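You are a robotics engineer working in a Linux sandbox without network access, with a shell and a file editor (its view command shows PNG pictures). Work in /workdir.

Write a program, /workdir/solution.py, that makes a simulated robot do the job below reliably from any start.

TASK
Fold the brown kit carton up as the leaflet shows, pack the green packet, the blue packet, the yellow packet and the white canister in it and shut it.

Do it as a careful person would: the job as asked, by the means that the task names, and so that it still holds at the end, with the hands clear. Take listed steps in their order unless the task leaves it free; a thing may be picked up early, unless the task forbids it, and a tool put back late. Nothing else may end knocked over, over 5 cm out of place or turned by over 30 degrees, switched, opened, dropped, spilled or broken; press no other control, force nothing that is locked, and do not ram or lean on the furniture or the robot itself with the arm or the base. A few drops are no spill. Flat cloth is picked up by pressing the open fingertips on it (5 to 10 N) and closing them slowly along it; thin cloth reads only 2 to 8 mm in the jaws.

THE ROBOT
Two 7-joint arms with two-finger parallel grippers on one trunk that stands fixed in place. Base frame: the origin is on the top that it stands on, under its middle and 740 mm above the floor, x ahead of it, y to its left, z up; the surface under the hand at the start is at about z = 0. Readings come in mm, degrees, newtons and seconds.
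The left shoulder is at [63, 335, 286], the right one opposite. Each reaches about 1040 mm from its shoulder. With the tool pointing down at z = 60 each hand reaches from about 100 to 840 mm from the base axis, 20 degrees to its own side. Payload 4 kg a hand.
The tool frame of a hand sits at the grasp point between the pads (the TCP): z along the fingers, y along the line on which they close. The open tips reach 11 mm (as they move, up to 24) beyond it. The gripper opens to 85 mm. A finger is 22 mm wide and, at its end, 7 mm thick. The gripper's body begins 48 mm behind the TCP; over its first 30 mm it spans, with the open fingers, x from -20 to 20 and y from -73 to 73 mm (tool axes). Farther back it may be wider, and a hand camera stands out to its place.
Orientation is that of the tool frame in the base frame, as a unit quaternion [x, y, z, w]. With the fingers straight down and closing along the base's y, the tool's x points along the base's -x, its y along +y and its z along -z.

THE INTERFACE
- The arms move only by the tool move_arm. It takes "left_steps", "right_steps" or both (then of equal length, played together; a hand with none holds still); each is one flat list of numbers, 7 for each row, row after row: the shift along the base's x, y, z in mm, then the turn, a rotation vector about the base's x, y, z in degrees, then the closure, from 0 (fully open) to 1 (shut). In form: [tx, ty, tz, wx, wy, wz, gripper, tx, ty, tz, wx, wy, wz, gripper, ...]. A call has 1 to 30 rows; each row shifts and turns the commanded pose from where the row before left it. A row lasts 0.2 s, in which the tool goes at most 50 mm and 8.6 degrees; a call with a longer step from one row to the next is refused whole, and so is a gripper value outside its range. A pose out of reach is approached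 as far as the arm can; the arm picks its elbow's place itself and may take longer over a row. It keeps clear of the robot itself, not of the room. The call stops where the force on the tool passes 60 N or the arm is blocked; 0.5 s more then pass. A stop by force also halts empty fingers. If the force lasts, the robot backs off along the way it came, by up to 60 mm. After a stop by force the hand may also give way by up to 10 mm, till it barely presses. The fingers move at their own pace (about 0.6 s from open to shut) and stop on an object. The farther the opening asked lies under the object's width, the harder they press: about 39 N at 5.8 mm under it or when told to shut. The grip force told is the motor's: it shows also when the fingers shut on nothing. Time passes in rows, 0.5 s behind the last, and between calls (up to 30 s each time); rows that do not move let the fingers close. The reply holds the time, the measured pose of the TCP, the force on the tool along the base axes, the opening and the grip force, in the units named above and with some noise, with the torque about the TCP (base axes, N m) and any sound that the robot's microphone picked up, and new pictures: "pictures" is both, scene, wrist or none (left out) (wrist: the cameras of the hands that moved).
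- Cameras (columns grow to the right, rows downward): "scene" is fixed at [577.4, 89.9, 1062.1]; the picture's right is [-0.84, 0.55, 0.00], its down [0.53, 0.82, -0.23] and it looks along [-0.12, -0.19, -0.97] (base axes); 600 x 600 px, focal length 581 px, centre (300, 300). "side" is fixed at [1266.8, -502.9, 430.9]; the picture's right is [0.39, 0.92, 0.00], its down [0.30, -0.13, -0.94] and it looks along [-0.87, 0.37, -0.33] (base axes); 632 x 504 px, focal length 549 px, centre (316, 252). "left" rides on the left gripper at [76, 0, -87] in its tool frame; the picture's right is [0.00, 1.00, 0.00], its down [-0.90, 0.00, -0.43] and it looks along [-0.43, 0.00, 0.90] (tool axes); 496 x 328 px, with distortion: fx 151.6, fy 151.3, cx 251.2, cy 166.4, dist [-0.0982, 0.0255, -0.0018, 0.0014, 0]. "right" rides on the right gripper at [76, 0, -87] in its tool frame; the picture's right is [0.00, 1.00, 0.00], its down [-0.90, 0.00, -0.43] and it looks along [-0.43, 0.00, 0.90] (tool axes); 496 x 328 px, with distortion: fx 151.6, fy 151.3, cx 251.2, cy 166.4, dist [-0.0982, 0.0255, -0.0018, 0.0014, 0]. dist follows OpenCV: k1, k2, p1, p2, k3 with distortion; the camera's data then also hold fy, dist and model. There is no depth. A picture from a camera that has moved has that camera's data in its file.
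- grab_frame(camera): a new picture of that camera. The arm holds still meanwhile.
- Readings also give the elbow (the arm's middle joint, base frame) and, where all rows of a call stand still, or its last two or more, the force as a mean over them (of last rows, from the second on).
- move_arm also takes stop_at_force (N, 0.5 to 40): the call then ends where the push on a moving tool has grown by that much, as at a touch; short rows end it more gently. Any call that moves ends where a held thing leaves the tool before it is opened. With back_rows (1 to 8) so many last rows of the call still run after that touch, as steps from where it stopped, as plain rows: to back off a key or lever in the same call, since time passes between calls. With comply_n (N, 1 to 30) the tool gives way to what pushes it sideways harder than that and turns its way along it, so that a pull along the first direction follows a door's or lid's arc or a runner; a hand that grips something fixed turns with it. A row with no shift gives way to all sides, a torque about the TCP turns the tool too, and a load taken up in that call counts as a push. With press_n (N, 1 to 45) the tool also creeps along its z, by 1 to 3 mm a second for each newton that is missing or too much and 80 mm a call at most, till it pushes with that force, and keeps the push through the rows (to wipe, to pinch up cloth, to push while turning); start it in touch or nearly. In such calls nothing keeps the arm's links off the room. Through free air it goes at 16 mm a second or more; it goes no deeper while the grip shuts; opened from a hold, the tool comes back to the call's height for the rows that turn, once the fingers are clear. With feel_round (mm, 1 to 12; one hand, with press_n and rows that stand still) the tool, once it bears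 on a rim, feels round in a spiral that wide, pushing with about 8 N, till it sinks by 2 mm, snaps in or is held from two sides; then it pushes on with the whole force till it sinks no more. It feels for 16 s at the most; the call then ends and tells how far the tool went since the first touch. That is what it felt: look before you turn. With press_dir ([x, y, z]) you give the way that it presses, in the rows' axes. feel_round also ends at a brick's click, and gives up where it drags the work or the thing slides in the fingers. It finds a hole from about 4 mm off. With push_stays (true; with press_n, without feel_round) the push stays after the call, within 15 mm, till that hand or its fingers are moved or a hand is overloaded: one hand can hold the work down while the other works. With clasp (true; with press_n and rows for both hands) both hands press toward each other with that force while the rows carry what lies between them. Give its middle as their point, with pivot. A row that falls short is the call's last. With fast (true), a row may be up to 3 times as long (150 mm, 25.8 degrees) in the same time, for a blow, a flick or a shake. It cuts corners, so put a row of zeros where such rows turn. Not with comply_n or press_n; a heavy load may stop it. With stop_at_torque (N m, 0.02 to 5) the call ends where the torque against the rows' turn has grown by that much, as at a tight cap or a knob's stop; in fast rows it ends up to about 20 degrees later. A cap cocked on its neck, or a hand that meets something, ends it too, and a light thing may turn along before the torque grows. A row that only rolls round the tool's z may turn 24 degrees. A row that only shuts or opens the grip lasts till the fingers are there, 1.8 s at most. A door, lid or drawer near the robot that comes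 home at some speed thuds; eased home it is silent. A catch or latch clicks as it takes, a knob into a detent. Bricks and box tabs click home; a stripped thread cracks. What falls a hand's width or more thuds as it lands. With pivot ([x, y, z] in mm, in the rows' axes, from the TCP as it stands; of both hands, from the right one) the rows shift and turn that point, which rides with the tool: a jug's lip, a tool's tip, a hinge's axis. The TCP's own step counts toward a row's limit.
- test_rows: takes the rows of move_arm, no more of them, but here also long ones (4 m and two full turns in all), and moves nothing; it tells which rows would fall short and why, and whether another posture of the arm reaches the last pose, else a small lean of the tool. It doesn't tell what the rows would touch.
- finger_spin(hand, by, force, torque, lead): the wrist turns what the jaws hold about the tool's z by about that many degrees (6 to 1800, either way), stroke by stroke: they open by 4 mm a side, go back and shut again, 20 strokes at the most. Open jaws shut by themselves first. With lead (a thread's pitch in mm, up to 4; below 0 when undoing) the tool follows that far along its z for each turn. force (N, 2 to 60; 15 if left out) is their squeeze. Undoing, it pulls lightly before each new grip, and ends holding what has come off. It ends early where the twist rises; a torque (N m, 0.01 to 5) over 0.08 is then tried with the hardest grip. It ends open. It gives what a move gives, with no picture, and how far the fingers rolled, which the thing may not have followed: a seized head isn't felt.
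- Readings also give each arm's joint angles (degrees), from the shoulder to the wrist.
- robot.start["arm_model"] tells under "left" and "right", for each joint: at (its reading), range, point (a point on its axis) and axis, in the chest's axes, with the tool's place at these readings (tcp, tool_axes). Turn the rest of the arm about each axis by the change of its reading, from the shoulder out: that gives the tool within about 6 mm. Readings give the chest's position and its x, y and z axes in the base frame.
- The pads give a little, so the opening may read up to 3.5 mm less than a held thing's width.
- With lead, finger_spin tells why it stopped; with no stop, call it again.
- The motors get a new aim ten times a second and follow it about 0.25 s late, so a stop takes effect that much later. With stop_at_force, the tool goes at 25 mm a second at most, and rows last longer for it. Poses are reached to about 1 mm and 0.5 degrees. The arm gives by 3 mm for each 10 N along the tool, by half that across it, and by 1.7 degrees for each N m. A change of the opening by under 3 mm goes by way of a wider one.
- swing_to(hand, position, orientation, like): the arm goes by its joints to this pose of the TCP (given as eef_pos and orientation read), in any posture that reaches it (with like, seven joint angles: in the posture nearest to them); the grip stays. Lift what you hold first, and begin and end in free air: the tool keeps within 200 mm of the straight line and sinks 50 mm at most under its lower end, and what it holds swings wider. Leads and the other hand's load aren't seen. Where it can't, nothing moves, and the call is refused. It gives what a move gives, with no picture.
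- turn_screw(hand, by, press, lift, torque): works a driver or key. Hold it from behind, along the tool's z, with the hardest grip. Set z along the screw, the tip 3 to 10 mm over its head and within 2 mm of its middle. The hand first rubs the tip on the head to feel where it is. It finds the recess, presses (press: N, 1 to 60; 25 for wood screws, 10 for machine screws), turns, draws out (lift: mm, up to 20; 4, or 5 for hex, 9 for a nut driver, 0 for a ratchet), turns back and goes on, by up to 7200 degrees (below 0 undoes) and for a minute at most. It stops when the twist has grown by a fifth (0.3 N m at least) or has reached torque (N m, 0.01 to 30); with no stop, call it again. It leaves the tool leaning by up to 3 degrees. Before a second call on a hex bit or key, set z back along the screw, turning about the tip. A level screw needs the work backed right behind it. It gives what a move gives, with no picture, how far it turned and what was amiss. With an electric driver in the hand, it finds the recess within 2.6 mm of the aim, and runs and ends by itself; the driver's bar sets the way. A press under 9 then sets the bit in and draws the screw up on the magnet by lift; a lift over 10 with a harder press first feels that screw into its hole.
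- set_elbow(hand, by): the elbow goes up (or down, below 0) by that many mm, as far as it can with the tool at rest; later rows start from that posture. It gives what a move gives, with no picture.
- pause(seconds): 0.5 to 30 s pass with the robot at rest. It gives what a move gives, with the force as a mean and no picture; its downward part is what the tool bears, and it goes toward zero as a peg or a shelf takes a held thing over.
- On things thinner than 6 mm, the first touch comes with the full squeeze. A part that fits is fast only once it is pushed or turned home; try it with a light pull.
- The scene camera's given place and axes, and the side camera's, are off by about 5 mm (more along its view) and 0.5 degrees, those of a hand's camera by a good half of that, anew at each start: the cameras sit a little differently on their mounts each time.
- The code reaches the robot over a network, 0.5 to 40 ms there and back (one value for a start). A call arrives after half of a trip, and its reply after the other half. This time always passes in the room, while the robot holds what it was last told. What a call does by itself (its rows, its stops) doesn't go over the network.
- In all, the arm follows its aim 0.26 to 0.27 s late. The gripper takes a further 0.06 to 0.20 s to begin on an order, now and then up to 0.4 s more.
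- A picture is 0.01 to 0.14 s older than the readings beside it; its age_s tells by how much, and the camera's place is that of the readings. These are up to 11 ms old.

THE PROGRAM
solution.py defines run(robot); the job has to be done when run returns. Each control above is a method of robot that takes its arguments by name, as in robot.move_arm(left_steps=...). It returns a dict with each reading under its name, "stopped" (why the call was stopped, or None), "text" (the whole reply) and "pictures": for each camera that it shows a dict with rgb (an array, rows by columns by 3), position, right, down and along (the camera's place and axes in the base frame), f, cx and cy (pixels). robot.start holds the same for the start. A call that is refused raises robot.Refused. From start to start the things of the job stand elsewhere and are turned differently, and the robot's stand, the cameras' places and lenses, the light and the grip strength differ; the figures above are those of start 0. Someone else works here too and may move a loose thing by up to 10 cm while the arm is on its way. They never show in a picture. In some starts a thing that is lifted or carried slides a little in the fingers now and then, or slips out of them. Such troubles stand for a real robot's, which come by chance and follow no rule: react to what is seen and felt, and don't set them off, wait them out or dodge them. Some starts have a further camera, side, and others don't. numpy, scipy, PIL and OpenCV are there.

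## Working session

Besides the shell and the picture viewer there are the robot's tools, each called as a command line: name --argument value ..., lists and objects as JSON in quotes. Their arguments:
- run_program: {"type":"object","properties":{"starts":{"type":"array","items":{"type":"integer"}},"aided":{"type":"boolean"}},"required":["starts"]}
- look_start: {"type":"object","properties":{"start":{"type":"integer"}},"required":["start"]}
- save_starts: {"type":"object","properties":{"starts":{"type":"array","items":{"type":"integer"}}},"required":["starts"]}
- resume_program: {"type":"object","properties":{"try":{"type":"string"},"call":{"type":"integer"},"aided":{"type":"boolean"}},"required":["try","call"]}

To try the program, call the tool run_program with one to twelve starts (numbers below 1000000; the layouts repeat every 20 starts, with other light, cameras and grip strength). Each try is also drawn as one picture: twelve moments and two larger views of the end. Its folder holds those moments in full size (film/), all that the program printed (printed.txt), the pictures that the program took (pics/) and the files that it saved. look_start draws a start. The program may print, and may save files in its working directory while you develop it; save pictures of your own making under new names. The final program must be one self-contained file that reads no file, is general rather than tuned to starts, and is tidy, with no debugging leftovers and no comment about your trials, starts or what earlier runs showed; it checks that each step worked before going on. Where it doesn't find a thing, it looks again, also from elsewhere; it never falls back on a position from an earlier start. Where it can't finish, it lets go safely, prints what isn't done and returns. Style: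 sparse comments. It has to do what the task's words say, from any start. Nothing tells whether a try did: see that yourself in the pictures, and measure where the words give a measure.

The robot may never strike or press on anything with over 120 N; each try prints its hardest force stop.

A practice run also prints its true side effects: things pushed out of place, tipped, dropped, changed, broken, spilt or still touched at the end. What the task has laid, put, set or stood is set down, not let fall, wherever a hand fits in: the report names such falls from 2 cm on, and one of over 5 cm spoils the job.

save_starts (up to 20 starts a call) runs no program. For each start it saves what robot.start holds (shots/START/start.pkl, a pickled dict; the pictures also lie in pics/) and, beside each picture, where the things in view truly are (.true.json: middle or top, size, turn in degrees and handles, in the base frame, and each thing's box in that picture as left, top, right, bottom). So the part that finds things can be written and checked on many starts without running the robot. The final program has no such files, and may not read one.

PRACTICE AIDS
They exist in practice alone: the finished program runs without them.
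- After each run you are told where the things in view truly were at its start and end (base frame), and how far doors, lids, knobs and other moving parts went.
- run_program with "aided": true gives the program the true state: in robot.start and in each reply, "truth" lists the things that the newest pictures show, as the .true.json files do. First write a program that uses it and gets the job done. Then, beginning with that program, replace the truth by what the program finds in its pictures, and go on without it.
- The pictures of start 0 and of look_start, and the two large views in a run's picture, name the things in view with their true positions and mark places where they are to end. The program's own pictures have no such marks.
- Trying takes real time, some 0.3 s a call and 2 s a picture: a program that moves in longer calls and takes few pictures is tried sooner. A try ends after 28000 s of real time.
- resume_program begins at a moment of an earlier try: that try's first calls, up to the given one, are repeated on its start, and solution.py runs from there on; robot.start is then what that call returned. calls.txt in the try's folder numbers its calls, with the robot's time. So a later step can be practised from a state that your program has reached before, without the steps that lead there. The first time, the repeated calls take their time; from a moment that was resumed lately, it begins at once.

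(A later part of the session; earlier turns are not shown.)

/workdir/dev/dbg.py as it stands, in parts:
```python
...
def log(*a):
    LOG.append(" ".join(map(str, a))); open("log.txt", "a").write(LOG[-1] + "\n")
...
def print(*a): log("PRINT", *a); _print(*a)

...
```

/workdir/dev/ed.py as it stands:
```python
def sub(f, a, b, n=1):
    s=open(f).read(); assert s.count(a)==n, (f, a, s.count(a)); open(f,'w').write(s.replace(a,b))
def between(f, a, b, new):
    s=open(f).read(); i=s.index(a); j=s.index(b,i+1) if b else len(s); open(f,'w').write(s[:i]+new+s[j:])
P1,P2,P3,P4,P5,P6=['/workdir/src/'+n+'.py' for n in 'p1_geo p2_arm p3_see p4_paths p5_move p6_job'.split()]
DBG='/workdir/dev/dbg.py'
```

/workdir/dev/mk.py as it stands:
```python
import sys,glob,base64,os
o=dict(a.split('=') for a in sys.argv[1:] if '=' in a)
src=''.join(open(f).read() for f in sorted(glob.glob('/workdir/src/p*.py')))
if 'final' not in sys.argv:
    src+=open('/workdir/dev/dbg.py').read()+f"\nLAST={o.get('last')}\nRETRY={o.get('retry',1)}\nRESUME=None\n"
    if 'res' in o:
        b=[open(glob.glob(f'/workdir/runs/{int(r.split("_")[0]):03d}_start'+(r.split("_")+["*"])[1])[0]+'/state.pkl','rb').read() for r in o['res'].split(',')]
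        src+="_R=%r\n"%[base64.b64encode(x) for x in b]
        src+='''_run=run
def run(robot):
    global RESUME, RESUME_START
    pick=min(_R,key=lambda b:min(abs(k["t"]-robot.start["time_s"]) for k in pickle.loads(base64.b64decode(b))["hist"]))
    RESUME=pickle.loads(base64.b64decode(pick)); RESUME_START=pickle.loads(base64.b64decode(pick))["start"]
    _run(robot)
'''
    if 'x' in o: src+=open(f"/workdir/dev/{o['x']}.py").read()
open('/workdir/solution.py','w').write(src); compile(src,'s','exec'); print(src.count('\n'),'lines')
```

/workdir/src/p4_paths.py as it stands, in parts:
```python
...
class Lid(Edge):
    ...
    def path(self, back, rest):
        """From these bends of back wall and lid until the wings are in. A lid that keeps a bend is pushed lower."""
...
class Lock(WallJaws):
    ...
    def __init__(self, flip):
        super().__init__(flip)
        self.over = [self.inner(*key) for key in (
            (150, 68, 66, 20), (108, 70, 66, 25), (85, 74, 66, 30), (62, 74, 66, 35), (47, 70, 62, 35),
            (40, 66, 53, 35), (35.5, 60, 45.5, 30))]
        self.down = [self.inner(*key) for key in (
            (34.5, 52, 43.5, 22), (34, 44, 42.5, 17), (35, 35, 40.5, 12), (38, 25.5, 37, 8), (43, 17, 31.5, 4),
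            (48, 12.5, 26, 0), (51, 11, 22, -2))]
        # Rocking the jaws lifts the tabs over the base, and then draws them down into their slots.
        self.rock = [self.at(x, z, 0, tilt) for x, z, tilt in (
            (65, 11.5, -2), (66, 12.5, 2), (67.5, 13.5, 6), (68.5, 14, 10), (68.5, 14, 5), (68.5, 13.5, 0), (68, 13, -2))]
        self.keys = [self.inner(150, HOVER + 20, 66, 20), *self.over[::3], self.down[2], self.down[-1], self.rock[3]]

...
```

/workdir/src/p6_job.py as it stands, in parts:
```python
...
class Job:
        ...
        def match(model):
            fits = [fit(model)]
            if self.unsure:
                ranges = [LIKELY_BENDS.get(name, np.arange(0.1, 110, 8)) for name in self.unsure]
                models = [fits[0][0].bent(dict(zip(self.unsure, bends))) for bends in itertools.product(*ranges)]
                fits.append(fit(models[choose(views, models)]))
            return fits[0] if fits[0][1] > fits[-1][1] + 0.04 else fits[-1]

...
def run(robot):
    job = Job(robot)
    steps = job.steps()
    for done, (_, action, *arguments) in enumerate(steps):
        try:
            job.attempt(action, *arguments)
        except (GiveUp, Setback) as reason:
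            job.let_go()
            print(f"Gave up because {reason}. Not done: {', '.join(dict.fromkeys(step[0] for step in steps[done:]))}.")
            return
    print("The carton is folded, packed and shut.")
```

run_program --starts '[301,214,310,318,303,307]' --aided true

```text
start 301: the program ran to its end; ended at 834 s after 1150 calls; force stops 0; side effects: none; picture: runs/059_start301/film.png
truly, at the start (base frame, mm): brown kit carton middle [340.0, -9.0, 2.0], turned 149.0 degrees; green packet middle [499.0, -160.0, 9.0], turned 100.0 degrees; brown kit carton inside top [339.0, -10.0, 3.0], turned 149.0 degrees; blue packet middle [413.0, -251.0, 9.0], turned 84.0 degrees; yellow packet middle [169.0, 115.0, 9.0], turned 28.0 degrees; white canister middle [66.0, 56.0, 9.0], turned 82.0 degrees; brown kit carton inner wall middle [419.0, 121.0, 2.0], turned to -0.0 degrees (shut 90.0, open 0.0); brown kit carton wall top middle [405.0, 97.0, 2.0], turned to -0.0 degrees (shut 90.0, open 0.0); brown kit carton front wall middle [390.0, 74.0, 2.0], turned to -0.0 degrees (shut 90.0, open 0.0); brown kit carton left front ear middle [490.0, 14.0, 2.0], turned to -0.0 degrees (shut 90.0, open 0.0); brown kit carton left lid wing middle [331.0, -226.0, 2.0], turned to 0.0 degrees (shut 90.0, open 0.0); brown kit carton left back ear middle [389.0, -151.0, 2.0], turned to 0.0 degrees (shut 90.0, open 0.0); carton leaflet middle [424.0, -530.0, 133.0], turned 145.0 degrees; brown kit carton right front ear middle [292.0, 135.0, 2.0], turned to -0.0 degrees (shut 90.0, open 0.0); brown kit carton left side middle [439.0, -69.0, 2.0], turned to 0.0 degrees (shut 90.0, open 0.0); brown kit carton right side middle [241.0, 52.0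, 2.0], turned to 0.0 degrees (shut 90.0, open 0.0)
truly, at the end (base frame, mm): brown kit carton middle [466.0, -48.0, 2.0], turned 149.0 degrees; green packet middle [550.0, -352.0, 9.0], turned 101.0 degrees; brown kit carton inside top [465.0, -49.0, 3.0], turned 149.0 degrees; blue packet middle [600.0, -425.0, 9.0], turned 84.0 degrees; yellow packet middle [169.0, 115.0, 9.0], turned 28.0 degrees; white canister middle [66.0, 56.0, 9.0], turned 82.0 degrees; carton leaflet middle [424.0, -530.0, 133.0], turned 145.0 degrees
truly, parts that move: brown kit carton inner wall turns from 90 (shut) to 0 (open) degrees: -0 at the start, -0.9 to 107.9 on the way, 99.5 at the end; brown kit carton wall top turns from 90 (shut) to 0 (open) degrees: -0 at the start, -0.1 to 97.5 on the way, 79.6 at the end; brown kit carton front wall turns from 90 (shut) to 0 (open) degrees: -0 at the start, -0 to 92.3 on the way, 89.5 at the end; brown kit carton left front ear turns from 90 (shut) to 0 (open) degrees: -0 at the start, -11.1 to 152.5 on the way, 89.6 at the end; brown kit carton left lid wing turns from 90 (shut) to 0 (open) degrees: 0 at the start, 0 to 0.1 on the way, 0.1 at the end; brown kit carton left back ear turns from 90 (shut) to 0 (open) degrees: 0 at the start, -11.1 to 153.3 on the way, 89.5 at the end; brown kit carton right front ear turns from 90 (shut) to 0 (open) degrees: -0 at the start, -14.4 to 151.8 on the way, 89.6 at the end; brown kit carton left side turns from 90 (shut) to 0 (open) degrees: 0 at the start, 0 to 139.9 on the way, 88.8 at the end
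CRASH 8 locking the front wall  action(*args)
    ~~~~~~~~~~~^^^^^^^^^^^^^^^
  File "solution.py", line 1251, in attempt
    return action(*arguments)
  File "solution.py", line 1962, in g
    r = f(self, *a, **k)
  File "solution.py", line 1862, in lock_front
    self.look_round()
    ~~~~~~~~~~~~~~~^^
  File "solution.py", line 1421, in look_round
    self.note_things(self.look())
                     ~~~~~~~~~^^
  File "solution.py", line 1962, in g
    r = f(self, *a, **k)
  File "solution.py", line 1389, in look
    views = self.eyes.look(cameras) + list(more)
            ~~~~~~~~~~~~~~^^^^^^^^^
  File "solution.py", line 1161, in look
    self.hands.call("grab_frame", camera=name)
    ~~~~~~~~~~~~~~~^^^^^^^^^^^^^^^^^^^^^^^^^^^
  File "solution.py", line 1940, in call
    if self.n > 1150: raise RuntimeError("too many calls")
                      ^^^^^^^^^^^^^^^^^^^^^^^^^^^^^^^^^^^^
RuntimeError: too many calls

start 214: the program ran to its end; ended at 858 s after 1150 calls; force stops 0; side effects: kit carton is still touched; kit carton front is still touched; kit carton inner is still touched; picture: runs/059_start214/film.png
truly, at the start (base frame, mm): brown kit carton middle [400.0, -47.0, 2.0], turned 136.0 degrees; green packet middle [517.0, -229.0, 9.0], turned -139.0 degrees; brown kit carton inside top [398.0, -48.0, 3.0], turned 136.0 degrees; blue packet middle [641.0, -100.0, 9.0], turned -75.0 degrees; yellow packet middle [206.0, 100.0, 9.0], turned -24.0 degrees; white canister middle [158.0, -12.0, 9.0], turned -52.0 degrees; carton leaflet middle [500.0, -474.0, 133.0], turned 147.0 degrees; brown kit carton left back ear middle [417.0, -197.0, 2.0], turned to 0.0 degrees (shut 90.0, open 0.0); brown kit carton left side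 middle [483.0, -128.0, 2.0], turned to 0.0 degrees (shut 90.0, open 0.0); brown kit carton left lid wing middle [344.0, -257.0, 2.0], turned to 0.0 degrees (shut 90.0, open 0.0); brown kit carton right front ear middle [384.0, 103.0, 2.0], turned to -0.0 degrees (shut 90.0, open 0.0); brown kit carton inner wall middle [505.0, 62.0, 2.0], turned to -0.0 degrees (shut 90.0, open 0.0); brown kit carton wall top middle [486.0, 42.0, 2.0], turned to -0.0 degrees (shut 90.0, open 0.0); brown kit carton front wall middle [466.0, 22.0, 2.0], turned to -0.0 degrees (shut 90.0, open 0.0); brown kit carton back wall middle [333.0, -117.0, 2.0], turned to -0.0 degrees (shut 90.0, open 0.0); brown kit carton left front ear middle [551.0, -57.0, 2.0], turned to -0.0 degrees (shut 90.0, open 0.0)
truly, at the end (base frame, mm): brown kit carton middle [498.0, -24.0, 1.0], turned 136.0 degrees; green packet middle [601.0, -299.0, 9.0], turned -140.0 degrees; brown kit carton inside top [497.0, -25.0, 3.0], turned 136.0 degrees; blue packet middle [650.0, -224.0, 9.0], turned -75.0 degrees; yellow packet middle [206.0, 100.0, 9.0], turned -24.0 degrees; white canister middle [158.0, -12.0, 9.0], turned -52.0 degrees; brown kit carton inner wall middle [544.0, 22.0, 28.0], turned to 100.5 degrees (shut 90.0, open 0.0); brown kit carton front wall middle [549.0, 27.0, 26.0], turned to 90.1 degrees (shut 90.0, open 0.0); brown kit carton wall top middle [546.0, 24.0, 51.0], turned to 79.9 degrees (shut 90.0, open 0.0); brown kit carton left front ear middle [591.0, -19.0, 27.0], turned to 89.7 degrees (shut 90.0, open 0.0); brown kit carton back wall middle [431.0, -93.0, 1.0], turned to 0.2 degrees (shut 90.0, open 0.0); brown kit carton right back ear middle [405.0, -28.0, 26.0], turned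 to 89.7 degrees (shut 90.0, open 0.0); brown kit carton left back ear middle [497.0, -118.0, 26.0], turned to 89.7 degrees (shut 90.0, open 0.0); brown kit carton right side middle [433.0, 40.0, 26.0], turned to 88.8 degrees (shut 90.0, open 0.0); brown kit carton left side middle [564.0, -89.0, 26.0], turned to 88.8 degrees (shut 90.0, open 0.0); brown kit carton lid middle [367.0, -158.0, 2.0], turned to -0.1 degrees (shut 90.0, open 0.0)
truly, parts that move: brown kit carton left back ear turns from 90 (shut) to 0 (open) degrees: 0 at the start, -11.5 to 152.8 on the way, 89.7 at the end; brown kit carton left side turns from 90 (shut) to 0 (open) degrees: 0 at the start, 0 to 140.1 on the way, 88.8 at the end; brown kit carton left lid wing turns from 90 (shut) to 0 (open) degrees: 0 at the start, 0 to 0 on the way, 0 at the end; brown kit carton right front ear turns from 90 (shut) to 0 (open) degrees: -0 at the start, -12.7 to 153.1 on the way, 89.7 at the end; brown kit carton inner wall turns from 90 (shut) to 0 (open) degrees: -0 at the start, -0.6 to 108.8 on the way, 100.5 at the end; brown kit carton wall top turns from 90 (shut) to 0 (open) degrees: -0 at the start, -0.1 to 98.3 on the way, 79.9 at the end; brown kit carton front wall turns from 90 (shut) to 0 (open) degrees: -0 at the start, -0 to 92.1 on the way, 90.1 at the end; brown kit carton back wall turns from 90 (shut) to 0 (open) degrees: -0 at the start, -0 to 0.2 on the way, 0.2 at the end
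CRASH 8 locking the front wall ne 2038, in run
    job.attempt(action, *args) if RETRY else action(*args)
    ~~~~~~~~~~~^^^^^^^^^^^^^^^
  File "solution.py", line 1251, in attempt
    return action(*arguments)
  File "solution.py", line 1962, in g
    r = f(self, *a, **k)
  File "solution.py", line 1853, in lock_front
    self.hands.set_gap(hand, 40)
    ~~~~~~~~~~~~~~~~~~^^^^^^^^^^
  File "solution.py", line 2000, in set_gap
    _gap(self, hand, gap)
    ~~~~^^^^^^^^^^^^^^^^^
  File "solution.py", line 1118, in set_gap
    self.move({hand: [Aim(self.aims[hand].T, gap)]}, settle=3)
    ~~~~~~~~~^^^^^^^^^^^^^^^^^^^^^^^^^^^^^^^^^^^^^^^^^^^^^^^^^
  File "solution.py", line 1100, in move
    stopped = self.call("move_arm", **arguments)
  File "solution.py", line 1940, in call
    if self.n > 1150: raise RuntimeError("too many calls")
                      ^^^^^^^^^^^^^^^^^^^^^^^^^^^^^^^^^^^^
RuntimeError: too many calls

start 310: the program ran to its end; ended at 865 s after 1150 calls; force stops 0; side effects: kit carton is still touched; picture: runs/059_start310/film.png
truly, at the start (base frame, mm): brown kit carton middle [252.0, -12.0, 2.0], turned -96.0 degrees; green packet middle [184.0, 211.0, 9.0], turned -64.0 degrees; brown kit carton inside top [254.0, -12.0, 3.0], turned -96.0 degrees; blue packet middle [295.0, 233.0, 9.0], turned -148.0 degrees; yellow packet middle [165.0, -237.0, 9.0], turned -78.0 degrees; white canister middle [256.0, -218.0, 9.0], turned 127.0 degrees; brown kit carton left lid wing middle [452.0, 74.0, 2.0], turned to 0.0 degrees (shut 90.0, open 0.0); brown kit carton left back ear middle [359.0, 94.0, 2.0], turned to 0.0 degrees (shut 90.0, open 0.0); carton leaflet middle [488.0, 373.0, 133.0], turned -80.0 degrees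; brown kit carton lid middle [439.0, -30.0, 2.0], turned to -0.0 degrees (shut 90.0, open 0.0); brown kit carton right lid wing middle [431.0, -136.0, 2.0], turned to 0.0 degrees (shut 90.0, open 0.0); brown kit carton left side middle [263.0, 103.0, 2.0], turned to 0.0 degrees (shut 90.0, open 0.0); brown kit carton back wall middle [348.0, -22.0, 2.0], turned to -0.0 degrees (shut 90.0, open 0.0); brown kit carton right back ear middle [336.0, -137.0, 2.0], turned to 0.0 degrees (shut 90.0, open 0.0); brown kit carton lid flap middle [525.0, -39.0, 2.0], turned to 0.0 degrees (shut 90.0, open 0.0); brown kit carton right side middle [241.0, -128.0, 2.0], turned to 0.0 degrees (shut 90.0, open 0.0)
truly, at the end (base frame, mm): brown kit carton middle [509.0, -130.0, 1.0], turned -94.0 degrees; green packet middle [184.0, 211.0, 9.0], turned -64.0 degrees; brown kit carton inside top [511.0, -130.0, 3.0], turned -94.0 degrees; blue packet middle [295.0, 233.0, 9.0], turned -148.0 degrees; yellow packet middle [165.0, -237.0, 9.0], turned -78.0 degrees; white canister middle [250.0, -250.0, 9.0], turned 128.0 degrees; brown kit carton wall top middle [441.0, -125.0, 51.0], turned to 78.6 degrees (shut 90.0, open 0.0); brown kit carton back wall middle [605.0, -136.0, 2.0], turned to 0.3 degrees (shut 90.0, open 0.0); brown kit carton inner wall middle [444.0, -125.0, 28.0], turned to 100.4 degrees (shut 90.0, open 0.0); brown kit carton front wall middle [437.0, -125.0, 26.0], turned to 89.5 degrees (shut 90.0, open 0.0); brown kit carton left back ear middle [581.0, -70.0, 27.0], turned to 89.7 degrees (shut 90.0, open 0.0); brown kit carton right back ear middle [573.0, -199.0, 27.0], turned to 89.6 degrees (shut 90.0, open 0.0); brown kit carton right front ear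 middle [436.0, -188.0, 27.0], turned to 89.6 degrees (shut 90.0, open 0.0); brown kit carton left side middle [515.0, -38.0, 26.0], turned to 88.7 degrees (shut 90.0, open 0.0); brown kit carton right side middle [503.0, -222.0, 26.0], turned to 88.7 degrees (shut 90.0, open 0.0); brown kit carton lid middle [696.0, -143.0, 1.0], turned to -0.6 degrees (shut 90.0, open 0.0)
truly, parts that move: brown kit carton left lid wing turns from 90 (shut) to 0 (open) degrees: 0 at the start, 0 to 0.2 on the way, 0.2 at the end; brown kit carton left back ear turns from 90 (shut) to 0 (open) degrees: 0 at the start, -9.5 to 152.8 on the way, 89.7 at the end; brown kit carton lid turns from 90 (shut) to 0 (open) degrees: -0 at the start, -0.6 to -0 on the way, -0.6 at the end; brown kit carton right lid wing turns from 90 (shut) to 0 (open) degrees: 0 at the start, 0 to 0.3 on the way, 0.2 at the end; brown kit carton left side turns from 90 (shut) to 0 (open) degrees: 0 at the start, 0 to 139.2 on the way, 88.7 at the end; brown kit carton back wall turns from 90 (shut) to 0 (open) degrees: -0 at the start, -0 to 0.3 on the way, 0.3 at the end; brown kit carton right back ear turns from 90 (shut) to 0 (open) degrees: 0 at the start, -18.4 to 153.3 on the way, 89.6 at the end; brown kit carton lid flap turns from 90 (shut) to 0 (open) degrees: 0 at the start, 0 to 0 on the way, 0 at the end
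CRASH 8 locking the front wall  line 1858, in lock_front
    self.do(hand, [tool.at(65, 62, 0)] * 4 + [tool.at(65, z, 0)], step=4, settle=4)
    ~~~~~~~^^^^^^^^^^^^^^^^^^^^^^^^^^^^^^^^^^^^^^^^^^^^^^^^^^^^^^^^^^^^^^^^^^^^^^^^
  File "solution.py", line 2054, in do1
    for p in path: r=_do(self,hand,[p],**dict(k,settle=1))
                     ~~~^^^^^^^^^^^^^^^^^^^^^^^^^^^^^^^^^^
  File "solution.py", line 1962, in g
    r = f(self, *a, **k)
  File "solution.py", line 1280, in do
    return self.hands.move({hand: [self.placed(target) for target in path]}, **how)
           ~~~~~~~~~~~~~~~^^^^^^^^^^^^^^^^^^^^^^^^^^^^^^^^^^^^^^^^^^^^^^^^^^^^^^^^^
  File "solution.py", line 1100, in move
    stopped = self.call("move_arm", **arguments)
  File "solution.py", line 1940, in call
    if self.n > 1150: raise RuntimeError("too many calls")
                      ^^^^^^^^^^^^^^^^^^^^^^^^^^^^^^^^^^^^
RuntimeError: too many calls

start 318: the program ran to its end; ended at 785 s after 1150 calls; force stops 0; side effects: kit carton is still touched; kit carton front is still touched; kit carton inner is still touched; picture: runs/059_start318/film.png
truly, at the start (base frame, mm): brown kit carton middle [407.0, -48.0, 2.0], turned 129.0 degrees; green packet middle [557.0, -217.0, 9.0], turned 176.0 degrees; brown kit carton inside top [405.0, -49.0, 3.0], turned 129.0 degrees; blue packet middle [603.0, -136.0, 9.0], turned -126.0 degrees; yellow packet middle [189.0, 29.0, 9.0], turned -33.0 degrees; white canister middle [191.0, 183.0, 9.0], turned 89.0 degrees; brown kit carton right front ear middle [410.0, 104.0, 2.0], turned to -0.0 degrees (shut 90.0, open 0.0); brown kit carton wall top middle [503.0, 30.0, 2.0], turned to -0.0 degrees (shut 90.0, open 0.0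); brown kit carton front wall middle [482.0, 13.0, 2.0], turned to -0.0 degrees (shut 90.0, open 0.0); brown kit carton inner wall middle [525.0, 48.0, 2.0], turned to -0.0 degrees (shut 90.0, open 0.0); brown kit carton right side middle [334.0, 43.0, 2.0], turned to 0.0 degrees (shut 90.0, open 0.0); brown kit carton left side middle [480.0, -138.0, 2.0], turned to 0.0 degrees (shut 90.0, open 0.0); brown kit carton left back ear middle [405.0, -198.0, 2.0], turned to 0.0 degrees (shut 90.0, open 0.0); brown kit carton left front ear middle [555.0, -77.0, 2.0], turned to -0.0 degrees (shut 90.0, open 0.0); brown kit carton left lid wing middle [325.0, -249.0, 2.0], turned to 0.0 degrees (shut 90.0, open 0.0); brown kit carton right back ear middle [259.0, -17.0, 2.0], turned to 0.0 degrees (shut 90.0, open 0.0)
truly, at the end (base frame, mm): brown kit carton middle [439.0, -76.0, 1.0], turned 130.0 degrees; green packet middle [600.0, -300.0, 9.0], turned 175.0 degrees; brown kit carton inside top [438.0, -78.0, 3.0], turned 130.0 degrees; blue packet middle [525.0, -375.0, 9.0], turned -124.0 degrees; yellow packet middle [189.0, 29.0, 9.0], turned -33.0 degrees; white canister middle [191.0, 183.0, 9.0], turned 89.0 degrees; brown kit carton inner wall middle [489.0, -35.0, 28.0], turned to 108.4 degrees (shut 90.0, open 0.0); brown kit carton front wall middle [494.0, -31.0, 26.0], turned to 89.9 degrees (shut 90.0, open 0.0); brown kit carton wall top middle [492.0, -33.0, 52.0], turned to 71.7 degrees (shut 90.0, open 0.0); brown kit carton left front ear middle [532.0, -81.0, 27.0], turned to 89.6 degrees (shut 90.0, open 0.0); brown kit carton back wall middle [365.0, -138.0, 1.0], turned to 0.2 degrees (shut 90.0, open 0.0); brown kit carton right back ear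 middle [345.0, -71.0, 27.0], turned to 88.9 degrees (shut 90.0, open 0.0); brown kit carton left back ear middle [428.0, -170.0, 27.0], turned to 89.8 degrees (shut 90.0, open 0.0); brown kit carton right side middle [380.0, -6.0, 26.0], turned to 88.4 degrees (shut 90.0, open 0.0); brown kit carton left side middle [498.0, -147.0, 26.0], turned to 88.4 degrees (shut 90.0, open 0.0); brown kit carton lid middle [295.0, -196.0, 2.0], turned to -0.1 degrees (shut 90.0, open 0.0)
truly, parts that move: brown kit carton right front ear turns from 90 (shut) to 0 (open) degrees: -0 at the start, -18.5 to 153.4 on the way, 89.6 at the end; brown kit carton wall top turns from 90 (shut) to 0 (open) degrees: -0 at the start, -0 to 97.5 on the way, 71.7 at the end; brown kit carton front wall turns from 90 (shut) to 0 (open) degrees: -0 at the start, -0 to 91.8 on the way, 89.9 at the end; brown kit carton inner wall turns from 90 (shut) to 0 (open) degrees: -0 at the start, -1.6 to 109.9 on the way, 108.4 at the end; brown kit carton right side turns from 90 (shut) to 0 (open) degrees: 0 at the start, 0 to 142.7 on the way, 88.4 at the end; brown kit carton left side turns from 90 (shut) to 0 (open) degrees: 0 at the start, 0 to 139.8 on the way, 88.4 at the end; brown kit carton left back ear turns from 90 (shut) to 0 (open) degrees: 0 at the start, -10.9 to 153.8 on the way, 89.8 at the end; brown kit carton left front ear turns from 90 (shut) to 0 (open) degrees: -0 at the start, -10.9 to 154 on the way, 89.6 at the end
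CRASH 8 locking the front wall ne 2038, in run
    job.attempt(action, *args) if RETRY else action(*args)
    ~~~~~~~~~~~^^^^^^^^^^^^^^^
  File "solution.py", line 1251, in attempt
    return action(*arguments)
  File "solution.py", line 1962, in g
    r = f(self, *a, **k)
  File "solution.py", line 1853, in lock_front
    self.hands.set_gap(hand, 40)
    ~~~~~~~~~~~~~~~~~~^^^^^^^^^^
  File "solution.py", line 2000, in set_gap
    _gap(self, hand, gap)
    ~~~~^^^^^^^^^^^^^^^^^
  File "solution.py", line 1118, in set_gap
    self.move({hand: [Aim(self.aims[hand].T, gap)]}, settle=3)
    ~~~~~~~~~^^^^^^^^^^^^^^^^^^^^^^^^^^^^^^^^^^^^^^^^^^^^^^^^^
  File "solution.py", line 1100, in move
    stopped = self.call("move_arm", **arguments)
  File "solution.py", line 1940, in call
    if self.n > 1150: raise RuntimeError("too many calls")
                      ^^^^^^^^^^^^^^^^^^^^^^^^^^^^^^^^^^^^
RuntimeError: too many calls

start 303: the program ran to its end; ended at 1002 s after 1150 calls; force stops 0; side effects: kit carton is still touched; kit carton inner is still touched; picture: runs/059_start303/film.png
truly, at the start (base frame, mm): brown kit carton middle [258.0, -338.0, 2.0], turned 62.0 degrees; green packet middle [324.0, -636.0, 9.0], turned -26.0 degrees; brown kit carton inside top [257.0, -337.0, 3.0], turned 62.0 degrees; blue packet middle [168.0, -624.0, 9.0], turned 34.0 degrees; yellow packet middle [324.0, -75.0, 9.0], turned -64.0 degrees; white canister middle [308.0, -170.0, 9.0], turned -74.0 degrees; brown kit carton left front ear middle [289.0, -486.0, 2.0], turned to -0.0 degrees (shut 90.0, open 0.0); brown kit carton right side middle [314.0, -236.0, 2.0], turned to 0.0 degrees (shut 90.0, open 0.0); brown kit carton right back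 ear middle [229.0, -190.0, 2.0], turned to 0.0 degrees (shut 90.0, open 0.0); brown kit carton inner wall middle [392.0, -410.0, 2.0], turned to -0.0 degrees (shut 90.0, open 0.0); brown kit carton wall top middle [367.0, -397.0, 2.0], turned to -0.0 degrees (shut 90.0, open 0.0); brown kit carton right front ear middle [399.0, -282.0, 2.0], turned to -0.0 degrees (shut 90.0, open 0.0); brown kit carton front wall middle [343.0, -384.0, 2.0], turned to -0.0 degrees (shut 90.0, open 0.0); brown kit carton right lid wing middle [141.0, -154.0, 2.0], turned to 0.0 degrees (shut 90.0, open 0.0); brown kit carton left side middle [203.0, -440.0, 2.0], turned to 0.0 degrees (shut 90.0, open 0.0); brown kit carton back wall middle [174.0, -292.0, 2.0], turned to -0.0 degrees (shut 90.0, open 0.0)
truly, at the end (base frame, mm): brown kit carton middle [418.0, 28.0, 1.0], turned 53.0 degrees; green packet middle [324.0, -636.0, 9.0], turned -26.0 degrees; brown kit carton inside top [417.0, 29.0, 3.0], turned 53.0 degrees; blue packet middle [168.0, -624.0, 9.0], turned 34.0 degrees; yellow packet middle [325.0, -373.0, 9.0], turned 71.0 degrees; white canister middle [250.0, -549.0, 9.0], turned -75.0 degrees; brown kit carton wall top middle [477.0, -16.0, 53.0], turned to 39.5 degrees (shut 90.0, open 0.0); brown kit carton inner wall middle [464.0, -6.0, 75.0], turned to 1.5 degrees (shut 90.0, open 0.0); brown kit carton front wall middle [477.0, -16.0, 26.0], turned to 85.6 degrees (shut 90.0, open 0.0); brown kit carton back wall middle [342.0, 86.0, 1.0], turned to 0.2 degrees (shut 90.0, open 0.0); brown kit carton right back ear middle [405.0, 122.0, 29.0], turned to 91.8 degrees (shut 90.0, open 0.0); brown kit carton left back ear middle [324.0, 16.0, 29.0], turned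 to 89.5 degrees (shut 90.0, open 0.0); brown kit carton left front ear middle [434.0, -65.0, 29.0], turned to 90.0 degrees (shut 90.0, open 0.0); brown kit carton right front ear middle [512.0, 39.0, 29.0], turned to 89.6 degrees (shut 90.0, open 0.0); brown kit carton right side middle [476.0, 103.0, 26.0], turned to 83.2 degrees (shut 90.0, open 0.0); brown kit carton left side middle [362.0, -47.0, 26.0], turned to 84.0 degrees (shut 90.0, open 0.0)
truly, parts that move: brown kit carton left front ear turns from 90 (shut) to 0 (open) degrees: -0 at the start, -14.6 to 153.1 on the way, 90 at the end; brown kit carton right side turns from 90 (shut) to 0 (open) degrees: 0 at the start, 0 to 140.2 on the way, 83.2 at the end; brown kit carton right back ear turns from 90 (shut) to 0 (open) degrees: 0 at the start, -11.8 to 156.5 on the way, 91.8 at the end; brown kit carton inner wall turns from 90 (shut) to 0 (open) degrees: -0 at the start, -1 to 14.1 on the way, 1.5 at the end; brown kit carton wall top turns from 90 (shut) to 0 (open) degrees: -0 at the start, -0 to 65.9 on the way, 39.5 at the end; brown kit carton right front ear turns from 90 (shut) to 0 (open) degrees: -0 at the start, -11.8 to 154.4 on the way, 89.6 at the end; brown kit carton front wall turns from 90 (shut) to 0 (open) degrees: -0 at the start, -0 to 91.9 on the way, 85.6 at the end; brown kit carton right lid wing turns from 90 (shut) to 0 (open) degrees: 0 at the start, 0 to 0.1 on the way, 0.1 at the end
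CRASH 8 locking the front wall ne 2038, in run
    job.attempt(action, *args) if RETRY else action(*args)
    ~~~~~~~~~~~^^^^^^^^^^^^^^^
  File "solution.py", line 1251, in attempt
    return action(*arguments)
  File "solution.py", line 1962, in g
    r = f(self, *a, **k)
  File "solution.py", line 1853, in lock_front
    self.hands.set_gap(hand, 40)
    ~~~~~~~~~~~~~~~~~~^^^^^^^^^^
  File "solution.py", line 2000, in set_gap
    _gap(self, hand, gap)
    ~~~~^^^^^^^^^^^^^^^^^
  File "solution.py", line 1118, in set_gap
    self.move({hand: [Aim(self.aims[hand].T, gap)]}, settle=3)
    ~~~~~~~~~^^^^^^^^^^^^^^^^^^^^^^^^^^^^^^^^^^^^^^^^^^^^^^^^^
  File "solution.py", line 1100, in move
    stopped = self.call("move_arm", **arguments)
  File "solution.py", line 1940, in call
    if self.n > 1150: raise RuntimeError("too many calls")
                      ^^^^^^^^^^^^^^^^^^^^^^^^^^^^^^^^^^^^
RuntimeError: too many calls

start 307: the program ran to its end; ended at 766 s after 1107 calls; force stops 0; side effects: none; picture: runs/059_start307/film.png
truly, at the start (base frame, mm): brown kit carton middle [297.0, 30.0, 2.0], turned 99.0 degrees; green packet middle [519.0, -215.0, 9.0], turned 43.0 degrees; brown kit carton inside top [295.0, 29.0, 3.0], turned 99.0 degrees; blue packet middle [426.0, -195.0, 9.0], turned 167.0 degrees; yellow packet middle [24.0, 166.0, 9.0], turned -107.0 degrees; white canister middle [162.0, 194.0, 9.0], turned 119.0 degrees; brown kit carton left front ear middle [410.0, -70.0, 2.0], turned to -0.0 degrees (shut 90.0, open 0.0); brown kit carton left side middle [314.0, -85.0, 2.0], turned to 0.0 degrees (shut 90.0, open 0.0); brown kit carton inner wall middle [446.0, 52.0, 2.0], turned to -0.0 degrees (shut 90.0, open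 0.0); brown kit carton right front ear middle [376.0, 159.0, 2.0], turned to -0.0 degrees (shut 90.0, open 0.0); brown kit carton wall top middle [419.0, 48.0, 2.0], turned to -0.0 degrees (shut 90.0, open 0.0); carton leaflet middle [393.0, -473.0, 133.0], turned 145.0 degrees; brown kit carton front wall middle [392.0, 44.0, 2.0], turned to -0.0 degrees (shut 90.0, open 0.0); brown kit carton right side middle [279.0, 144.0, 2.0], turned to 0.0 degrees (shut 90.0, open 0.0); brown kit carton left back ear middle [219.0, -100.0, 2.0], turned to 0.0 degrees (shut 90.0, open 0.0); brown kit carton right back ear middle [185.0, 130.0, 2.0], turned to 0.0 degrees (shut 90.0, open 0.0)
truly, at the end (base frame, mm): brown kit carton middle [399.0, 26.0, 2.0], turned 98.0 degrees; green packet middle [519.0, -215.0, 9.0], turned 43.0 degrees; brown kit carton inside top [397.0, 26.0, 3.0], turned 98.0 degrees; blue packet middle [426.0, -195.0, 9.0], turned 167.0 degrees; yellow packet middle [24.0, 166.0, 9.0], turned -107.0 degrees; white canister middle [162.0, 194.0, 9.0], turned 119.0 degrees; carton leaflet middle [393.0, -473.0, 133.0], turned 145.0 degrees
truly, parts that move: brown kit carton left front ear turns from 90 (shut) to 0 (open) degrees: -0 at the start, -16.9 to 154.5 on the way, 90.8 at the end; brown kit carton left side turns from 90 (shut) to 0 (open) degrees: 0 at the start, 0 to 142.1 on the way, 88.8 at the end; brown kit carton inner wall turns from 90 (shut) to 0 (open) degrees: -0 at the start, -0.8 to 109.1 on the way, 98.1 at the end; brown kit carton right front ear turns from 90 (shut) to 0 (open) degrees: -0 at the start, -13.7 to 153.4 on the way, 89.6 at the end; brown kit carton wall top turns from 90 (shut) to 0 (open) degrees: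 -0 at the start, -0.1 to 97.8 on the way, 81 at the end; brown kit carton front wall turns from 90 (shut) to 0 (open) degrees: -0 at the start, -0 to 91.8 on the way, 89.5 at the end; brown kit carton right side turns from 90 (shut) to 0 (open) degrees: 0 at the start, 0 to 141.1 on the way, 88.8 at the end; brown kit carton left back ear turns from 90 (shut) to 0 (open) degrees: 0 at the start, -16.9 to 151.2 on the way, 88.5 at the end
END call 1107 real 1439 fr=90 to=81 in=98 ba=0 li=-0 s+=89 w+=0 e++=90 e-+=89 s-=89 w-=0 e+-=91 e--=88
```

```bash
cd /workdir; cat > dev/lk.sh <<'E'
#!/bin/bash
awk '/^STEP 8/{f=1} /^STEP 9/{f=0} f' runs/$1/log.txt | grep -E "      do|click|PRINT" | grep -v "do shut" | python3 -c "
import sys,re
out=[]
for l in sys.stdin:
    m=re.match(r' +do \d+ (.) \[(.*?)\] F \[(.*?)\] w([-\d.]+).*?fr=([-\d.]+) to=([-\d.]+) in=([-\d.]+)',l)
    if m:
        p=[float(v) for v in m[2].split()]; F=[float(v) for v in m[3].split()]
        out.append('x%.0fz%.0f F%.0f,%.0f w%.0f %.0f,%.0f,%.0f'%(p[0],p[2],F[0],F[2],float(m[4]),float(m[5]),float(m[6]),float(m[7])))
    elif 'PRINT' in l: out.append(l.strip()[6:50])
    elif 'click' in l: out.append('CLICK*%d'%l.count('click'))
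print(' | '.join(out[:${2:-60}]))"
E
chmod +x dev/lk.sh; for s in 301 214 310 318 307; do echo "== $s"; dev/lk.sh 059_start$s 62; done; grep "^STEP" runs/059_start303/log.txt | cut -c1-70
```

```text
== 301
x181z57 F0,0 w67 52,30,1 | x138z56 F-0,-0 w67 58,31,1 | x113z58 F2,0 w67 72,32,1 | x89z56 F2,1 w67 87,35,2 | x72z53 F1,2 w63 91,46,5 | x62z51 F2,2 w54 91,55,7 | x55z51 F2,5 w48 91,59,11 | x53z48 F0,8 w46 91,60,23 | x52z43 F1,10 w46 91,64,32 | x53z34 F1,5 w43 91,76,42 | x55z25 F-0,4 w38 90,94,34 | x59z18 F-2,3 w32 89,97,46 | x61z15 F-1,4 w25 89,98,58 | x63z14 F-1,5 w25 89,97,62 | x64z14 F-3,6 w21 90,86,76 | x64z14 F-3,6 w21 90,84,78 | x66z14 F-2,5 w18 89,80,87 | x66z14 F-2,6 w17 89,79,88 | x68z15 F-1,2 w13 89,71,104 | x68z15 F-0,3 w13 90,70,104 | x68z15 F-4,1 w14 89,70,104 | x68z15 F-3,2 w14 89,70,103 | x68z15 F-2,3 w13 89,71,104 | x68z15 F-3,3 w13 90,70,104 | x68z15 F-1,4 w12 90,70,105 | x70z14 F-1,3 w11 90,70,108 | x70z14 F2,4 w10 90,73,107 | x70z14 F1,5 w10 90,73,107 | CLICK*2 | x70z11 F4,18 w10 90,80,101 | x70z11 F3,18 w10 90,80,101 | x70z10 F2,19 w10 90,80,101 | x70z10 F3,1 w9 90,80,101 | x68z69 F0,0 w40 90,80,100 | CRASH 8 locking the front wall  action(*args
== 214
x181z57 F-0,1 w66 52,31,1 | x138z57 F0,1 w66 58,31,1 | x113z58 F1,1 w66 72,33,1 | x89z55 F1,-0 w66 88,35,2 | x72z52 F2,1 w63 91,47,5 | x61z51 F1,3 w54 92,55,7 | x56z51 F2,4 w48 92,59,11 | x53z48 F1,8 w46 91,63,18 | x54z43 F0,10 w44 91,73,22 | x55z32 F1,3 w40 91,96,18 | x55z24 F-1,5 w38 91,98,29 | x58z15 F-1,1 w31 90,98,48 | x62z13 F1,2 w27 90,97,56 | x63z13 F3,3 w25 90,96,61 | x65z14 F2,6 w21 90,84,79 | x66z14 F3,7 w20 90,81,83 | x69z15 F5,2 w13 89,71,103 | x69z15 F6,4 w12 90,70,105 | x70z14 F2,5 w11 90,70,108 | x70z14 F3,6 w11 90,70,108 | x69z15 F-0,1 w14 89,67,107 | x69z15 F0,0 w14 89,68,106 | x70z14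 F2,4 w12 90,70,107 | x70z14 F1,2 w11 90,70,108 | x71z14 F5,2 w9 90,71,109 | x71z14 F5,2 w9 90,72,108 | x71z14 F6,1 w10 90,73,107 | x71z14 F6,0 w10 90,73,107 | CLICK*2 | x71z11 F3,17 w10 90,80,100 | x71z11 F2,16 w10 90,80,100 | CRASH 8 locking the front wall ne 2038, in r
== 310
x182z56 F-0,-0 w66 52,31,1 | x139z56 F-0,-0 w66 56,31,1 | x114z58 F0,1 w66 71,32,1 | x90z57 F-0,-0 w66 86,35,2 | x74z53 F2,1 w62 91,45,5 | x63z52 F1,3 w54 91,53,7 | x56z52 F2,5 w47 91,58,11 | x53z49 F1,7 w45 91,60,21 | x52z45 F-1,8 w46 91,65,27 | x52z30 F1,3 w40 91,89,28 | x54z22 F-3,3 w38 88,97,36 | x58z19 F-2,3 w32 88,97,46 | x60z17 F-1,5 w27 89,97,54 | x62z15 F-1,3 w23 90,92,68 | x64z15 F-1,3 w18 90,78,89 | x64z15 F1,4 w17 90,74,94 | x68z15 F0,3 w10 90,70,109 | x68z15 F-2,4 w10 90,71,110 | x68z15 F-6,4 w11 90,70,109 | x67z15 F-5,3 w11 90,70,108 | x66z16 F-9,2 w13 89,67,107 | x66z16 F-8,2 w13 89,67,106 | x68z15 F-4,1 w11 90,70,108 | x68z15 F-4,3 w11 90,70,108 | x69z15 F-1,4 w9 90,71,109 | x69z15 F-2,3 w9 90,71,109 | x69z15 F-1,4 w10 90,72,108 | x69z15 F-0,4 w10 90,72,108 | x68z14 F4,22 w10 90,76,105 | x68z14 F3,22 w10 90,76,104 | x68z14 F4,22 w10 90,78,103 | x68z14 F4,10 w10 90,78,102 | x70z70 F-0,-0 w40 90,79,100 | CRASH 8 locking the front wall  line 1858, i
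== 318
x181z57 F1,0 w66 52,30,1 | x138z56 F1,-0 w66 57,31,1 | x114z58 F0,-1 w66 72,32,1 | x89z55 F1,0 w66 87,35,2 | x73z52 F2,1 w63 91,46,5 | x62z51 F3,2 w55 91,54,7 | x56z51 F2,4 w46 91,61,11 | x54z47 F1,7 w45 91,63,21 | x53z43 F-1,10 w46 91,66,29 | x54z32 F1,5 w41 90,90,23 | x55z25 F-0,4 w37 88,98,31 | x58z18 F-1,5 w32 88,98,46 | x61z14 F-0,5 w26 89,97,57 | x62z13 F1,5 w24 89,97,62 | x63z13 F0,6 w20 90,84,80 | x64z13 F1,4 w19 90,78,88 | x69z14 F1,5 w10 90,70,110 | x69z14 F3,5 w10 90,71,109 | x68z14 F-3,1 w11 90,70,108 | x68z14 F-2,2 w12 90,70,108 | x67z13 F-4,-0 w14 90,70,109 | x67z13 F-3,2 w15 90,70,106 | x68z14 F-3,1 w12 90,70,107 | x68z14 F-3,-1 w12 90,70,107 | x69z13 F-1,2 w9 90,72,108 | CRASH 8 locking the front wall ne 2038, in r
== 307
x181z57 F-0,-0 w66 52,34,1 | x138z57 F1,0 w66 56,34,1 | x114z58 F0,-0 w66 71,36,2 | x90z57 F-0,2 w66 85,38,2 | x73z53 F2,1 w62 91,47,4 | x62z52 F3,3 w54 91,56,6 | x56z50 F2,2 w47 91,64,9 | x55z47 F2,5 w46 91,64,21 | x54z43 F1,9 w44 91,71,26 | x54z34 F0,4 w42 91,92,23 | x56z26 F-1,4 w38 91,98,30 | x57z17 F-2,0 w33 90,98,44 | x61z14 F-0,4 w26 90,98,56 | x62z13 F1,3 w25 90,97,60 | x63z13 F-2,8 w24 90,92,68 | x64z14 F-1,6 w22 90,87,74 | x66z14 F-0,4 w18 89,80,88 | x66z14 F-1,4 w17 89,79,89 | x68z14 F-0,3 w14 89,71,104 | x68z14 F1,2 w13 89,71,104 | x68z14 F-3,3 w14 89,70,104 | x68z14 F-4,3 w14 89,70,104 | x68z14 F-0,-0 w13 90,70,104 | x68z14 F0,-1 w13 90,70,104 | x70z14 F2,3 w9 90,71,109 | x70z14 F2,0 w9 90,71,109 | x70z14 F5,1 w10 90,72,108 | x70z14 F4,0 w10 90,72,108 | CLICK*2 | x70z6 F0,13 w9 90,81,99 | x70z6 F0,12 w9 90,81,99 | x70z5 F0,11 w9 90,81,99 | x70z5 F5,-2 w9 90,81,99 | x68z69 F1,-0 w40 90,81,98 | END call 1107 real 1439 fr=90 to=81 in=98 ba
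STEP 0 call 0 t=0 real=0 finding the things
STEP 1 call 33 t=90 real=100 folding the sides ('side', 1) 10 79
STEP 2 call 352 t=499 real=660 folding the sides ('side', -1) 10 79
STEP 3 call 509 t=595 real=868 folding the ears ('ear', 1, 1)
STEP 4 call 617 t=669 real=990 folding the ears ('ear', 1, -1)
STEP 5 call 722 t=734 real=1082 folding the ears ('ear', -1, 1)
STEP 6 call 829 t=807 real=1177 folding the ears ('ear', -1, -1)
STEP 7 call 934 t=874 real=1320 raising the front wall
STEP 8 call 1127 t=972 real=1500 locking the front wall
```

```bash
cd /workdir; python3 - <<'E'
import sys; sys.path.insert(0,'dev')
from ed import *
sub(P4,'(34.5, 52, 43.5, 22), (34, 44, 42.5, 17), (35, 35, 40.5, 12)','(33, 52, 44.5, 22), (33, 44, 43, 17), (34.5, 35, 40.5, 12)')
sub(P4,'(40, 66, 53, 35), (35.5, 60, 45.5, 30)','(40, 66, 53, 35), (35, 60, 46, 30)')
sub(DBG,'''        job = Job(robot)
''','''        job = Job(robot)
        if NOSIDE and int(robot.start["left_eef_pos"][0] * 10) % 2: job.eyes.cameras.pop("side", None)
        log("cameras", list(job.eyes.cameras))
''')
sub('dev/mk.py','''\\nRESUME=None\\n"''','''\\nNOSIDE={o.get('noside',0)}\\nRESUME=None\\n"''')
sub(DBG,'self.n > 1150','self.n > 1400')
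E
for f in runs/0[45]*/log.txt; do grep -m1 "cams" $f | grep -c "side" ; done | sort | uniq -c; python3 dev/mk.py noside=1
```

```text
      5 0
     70 1
2051 lines
```

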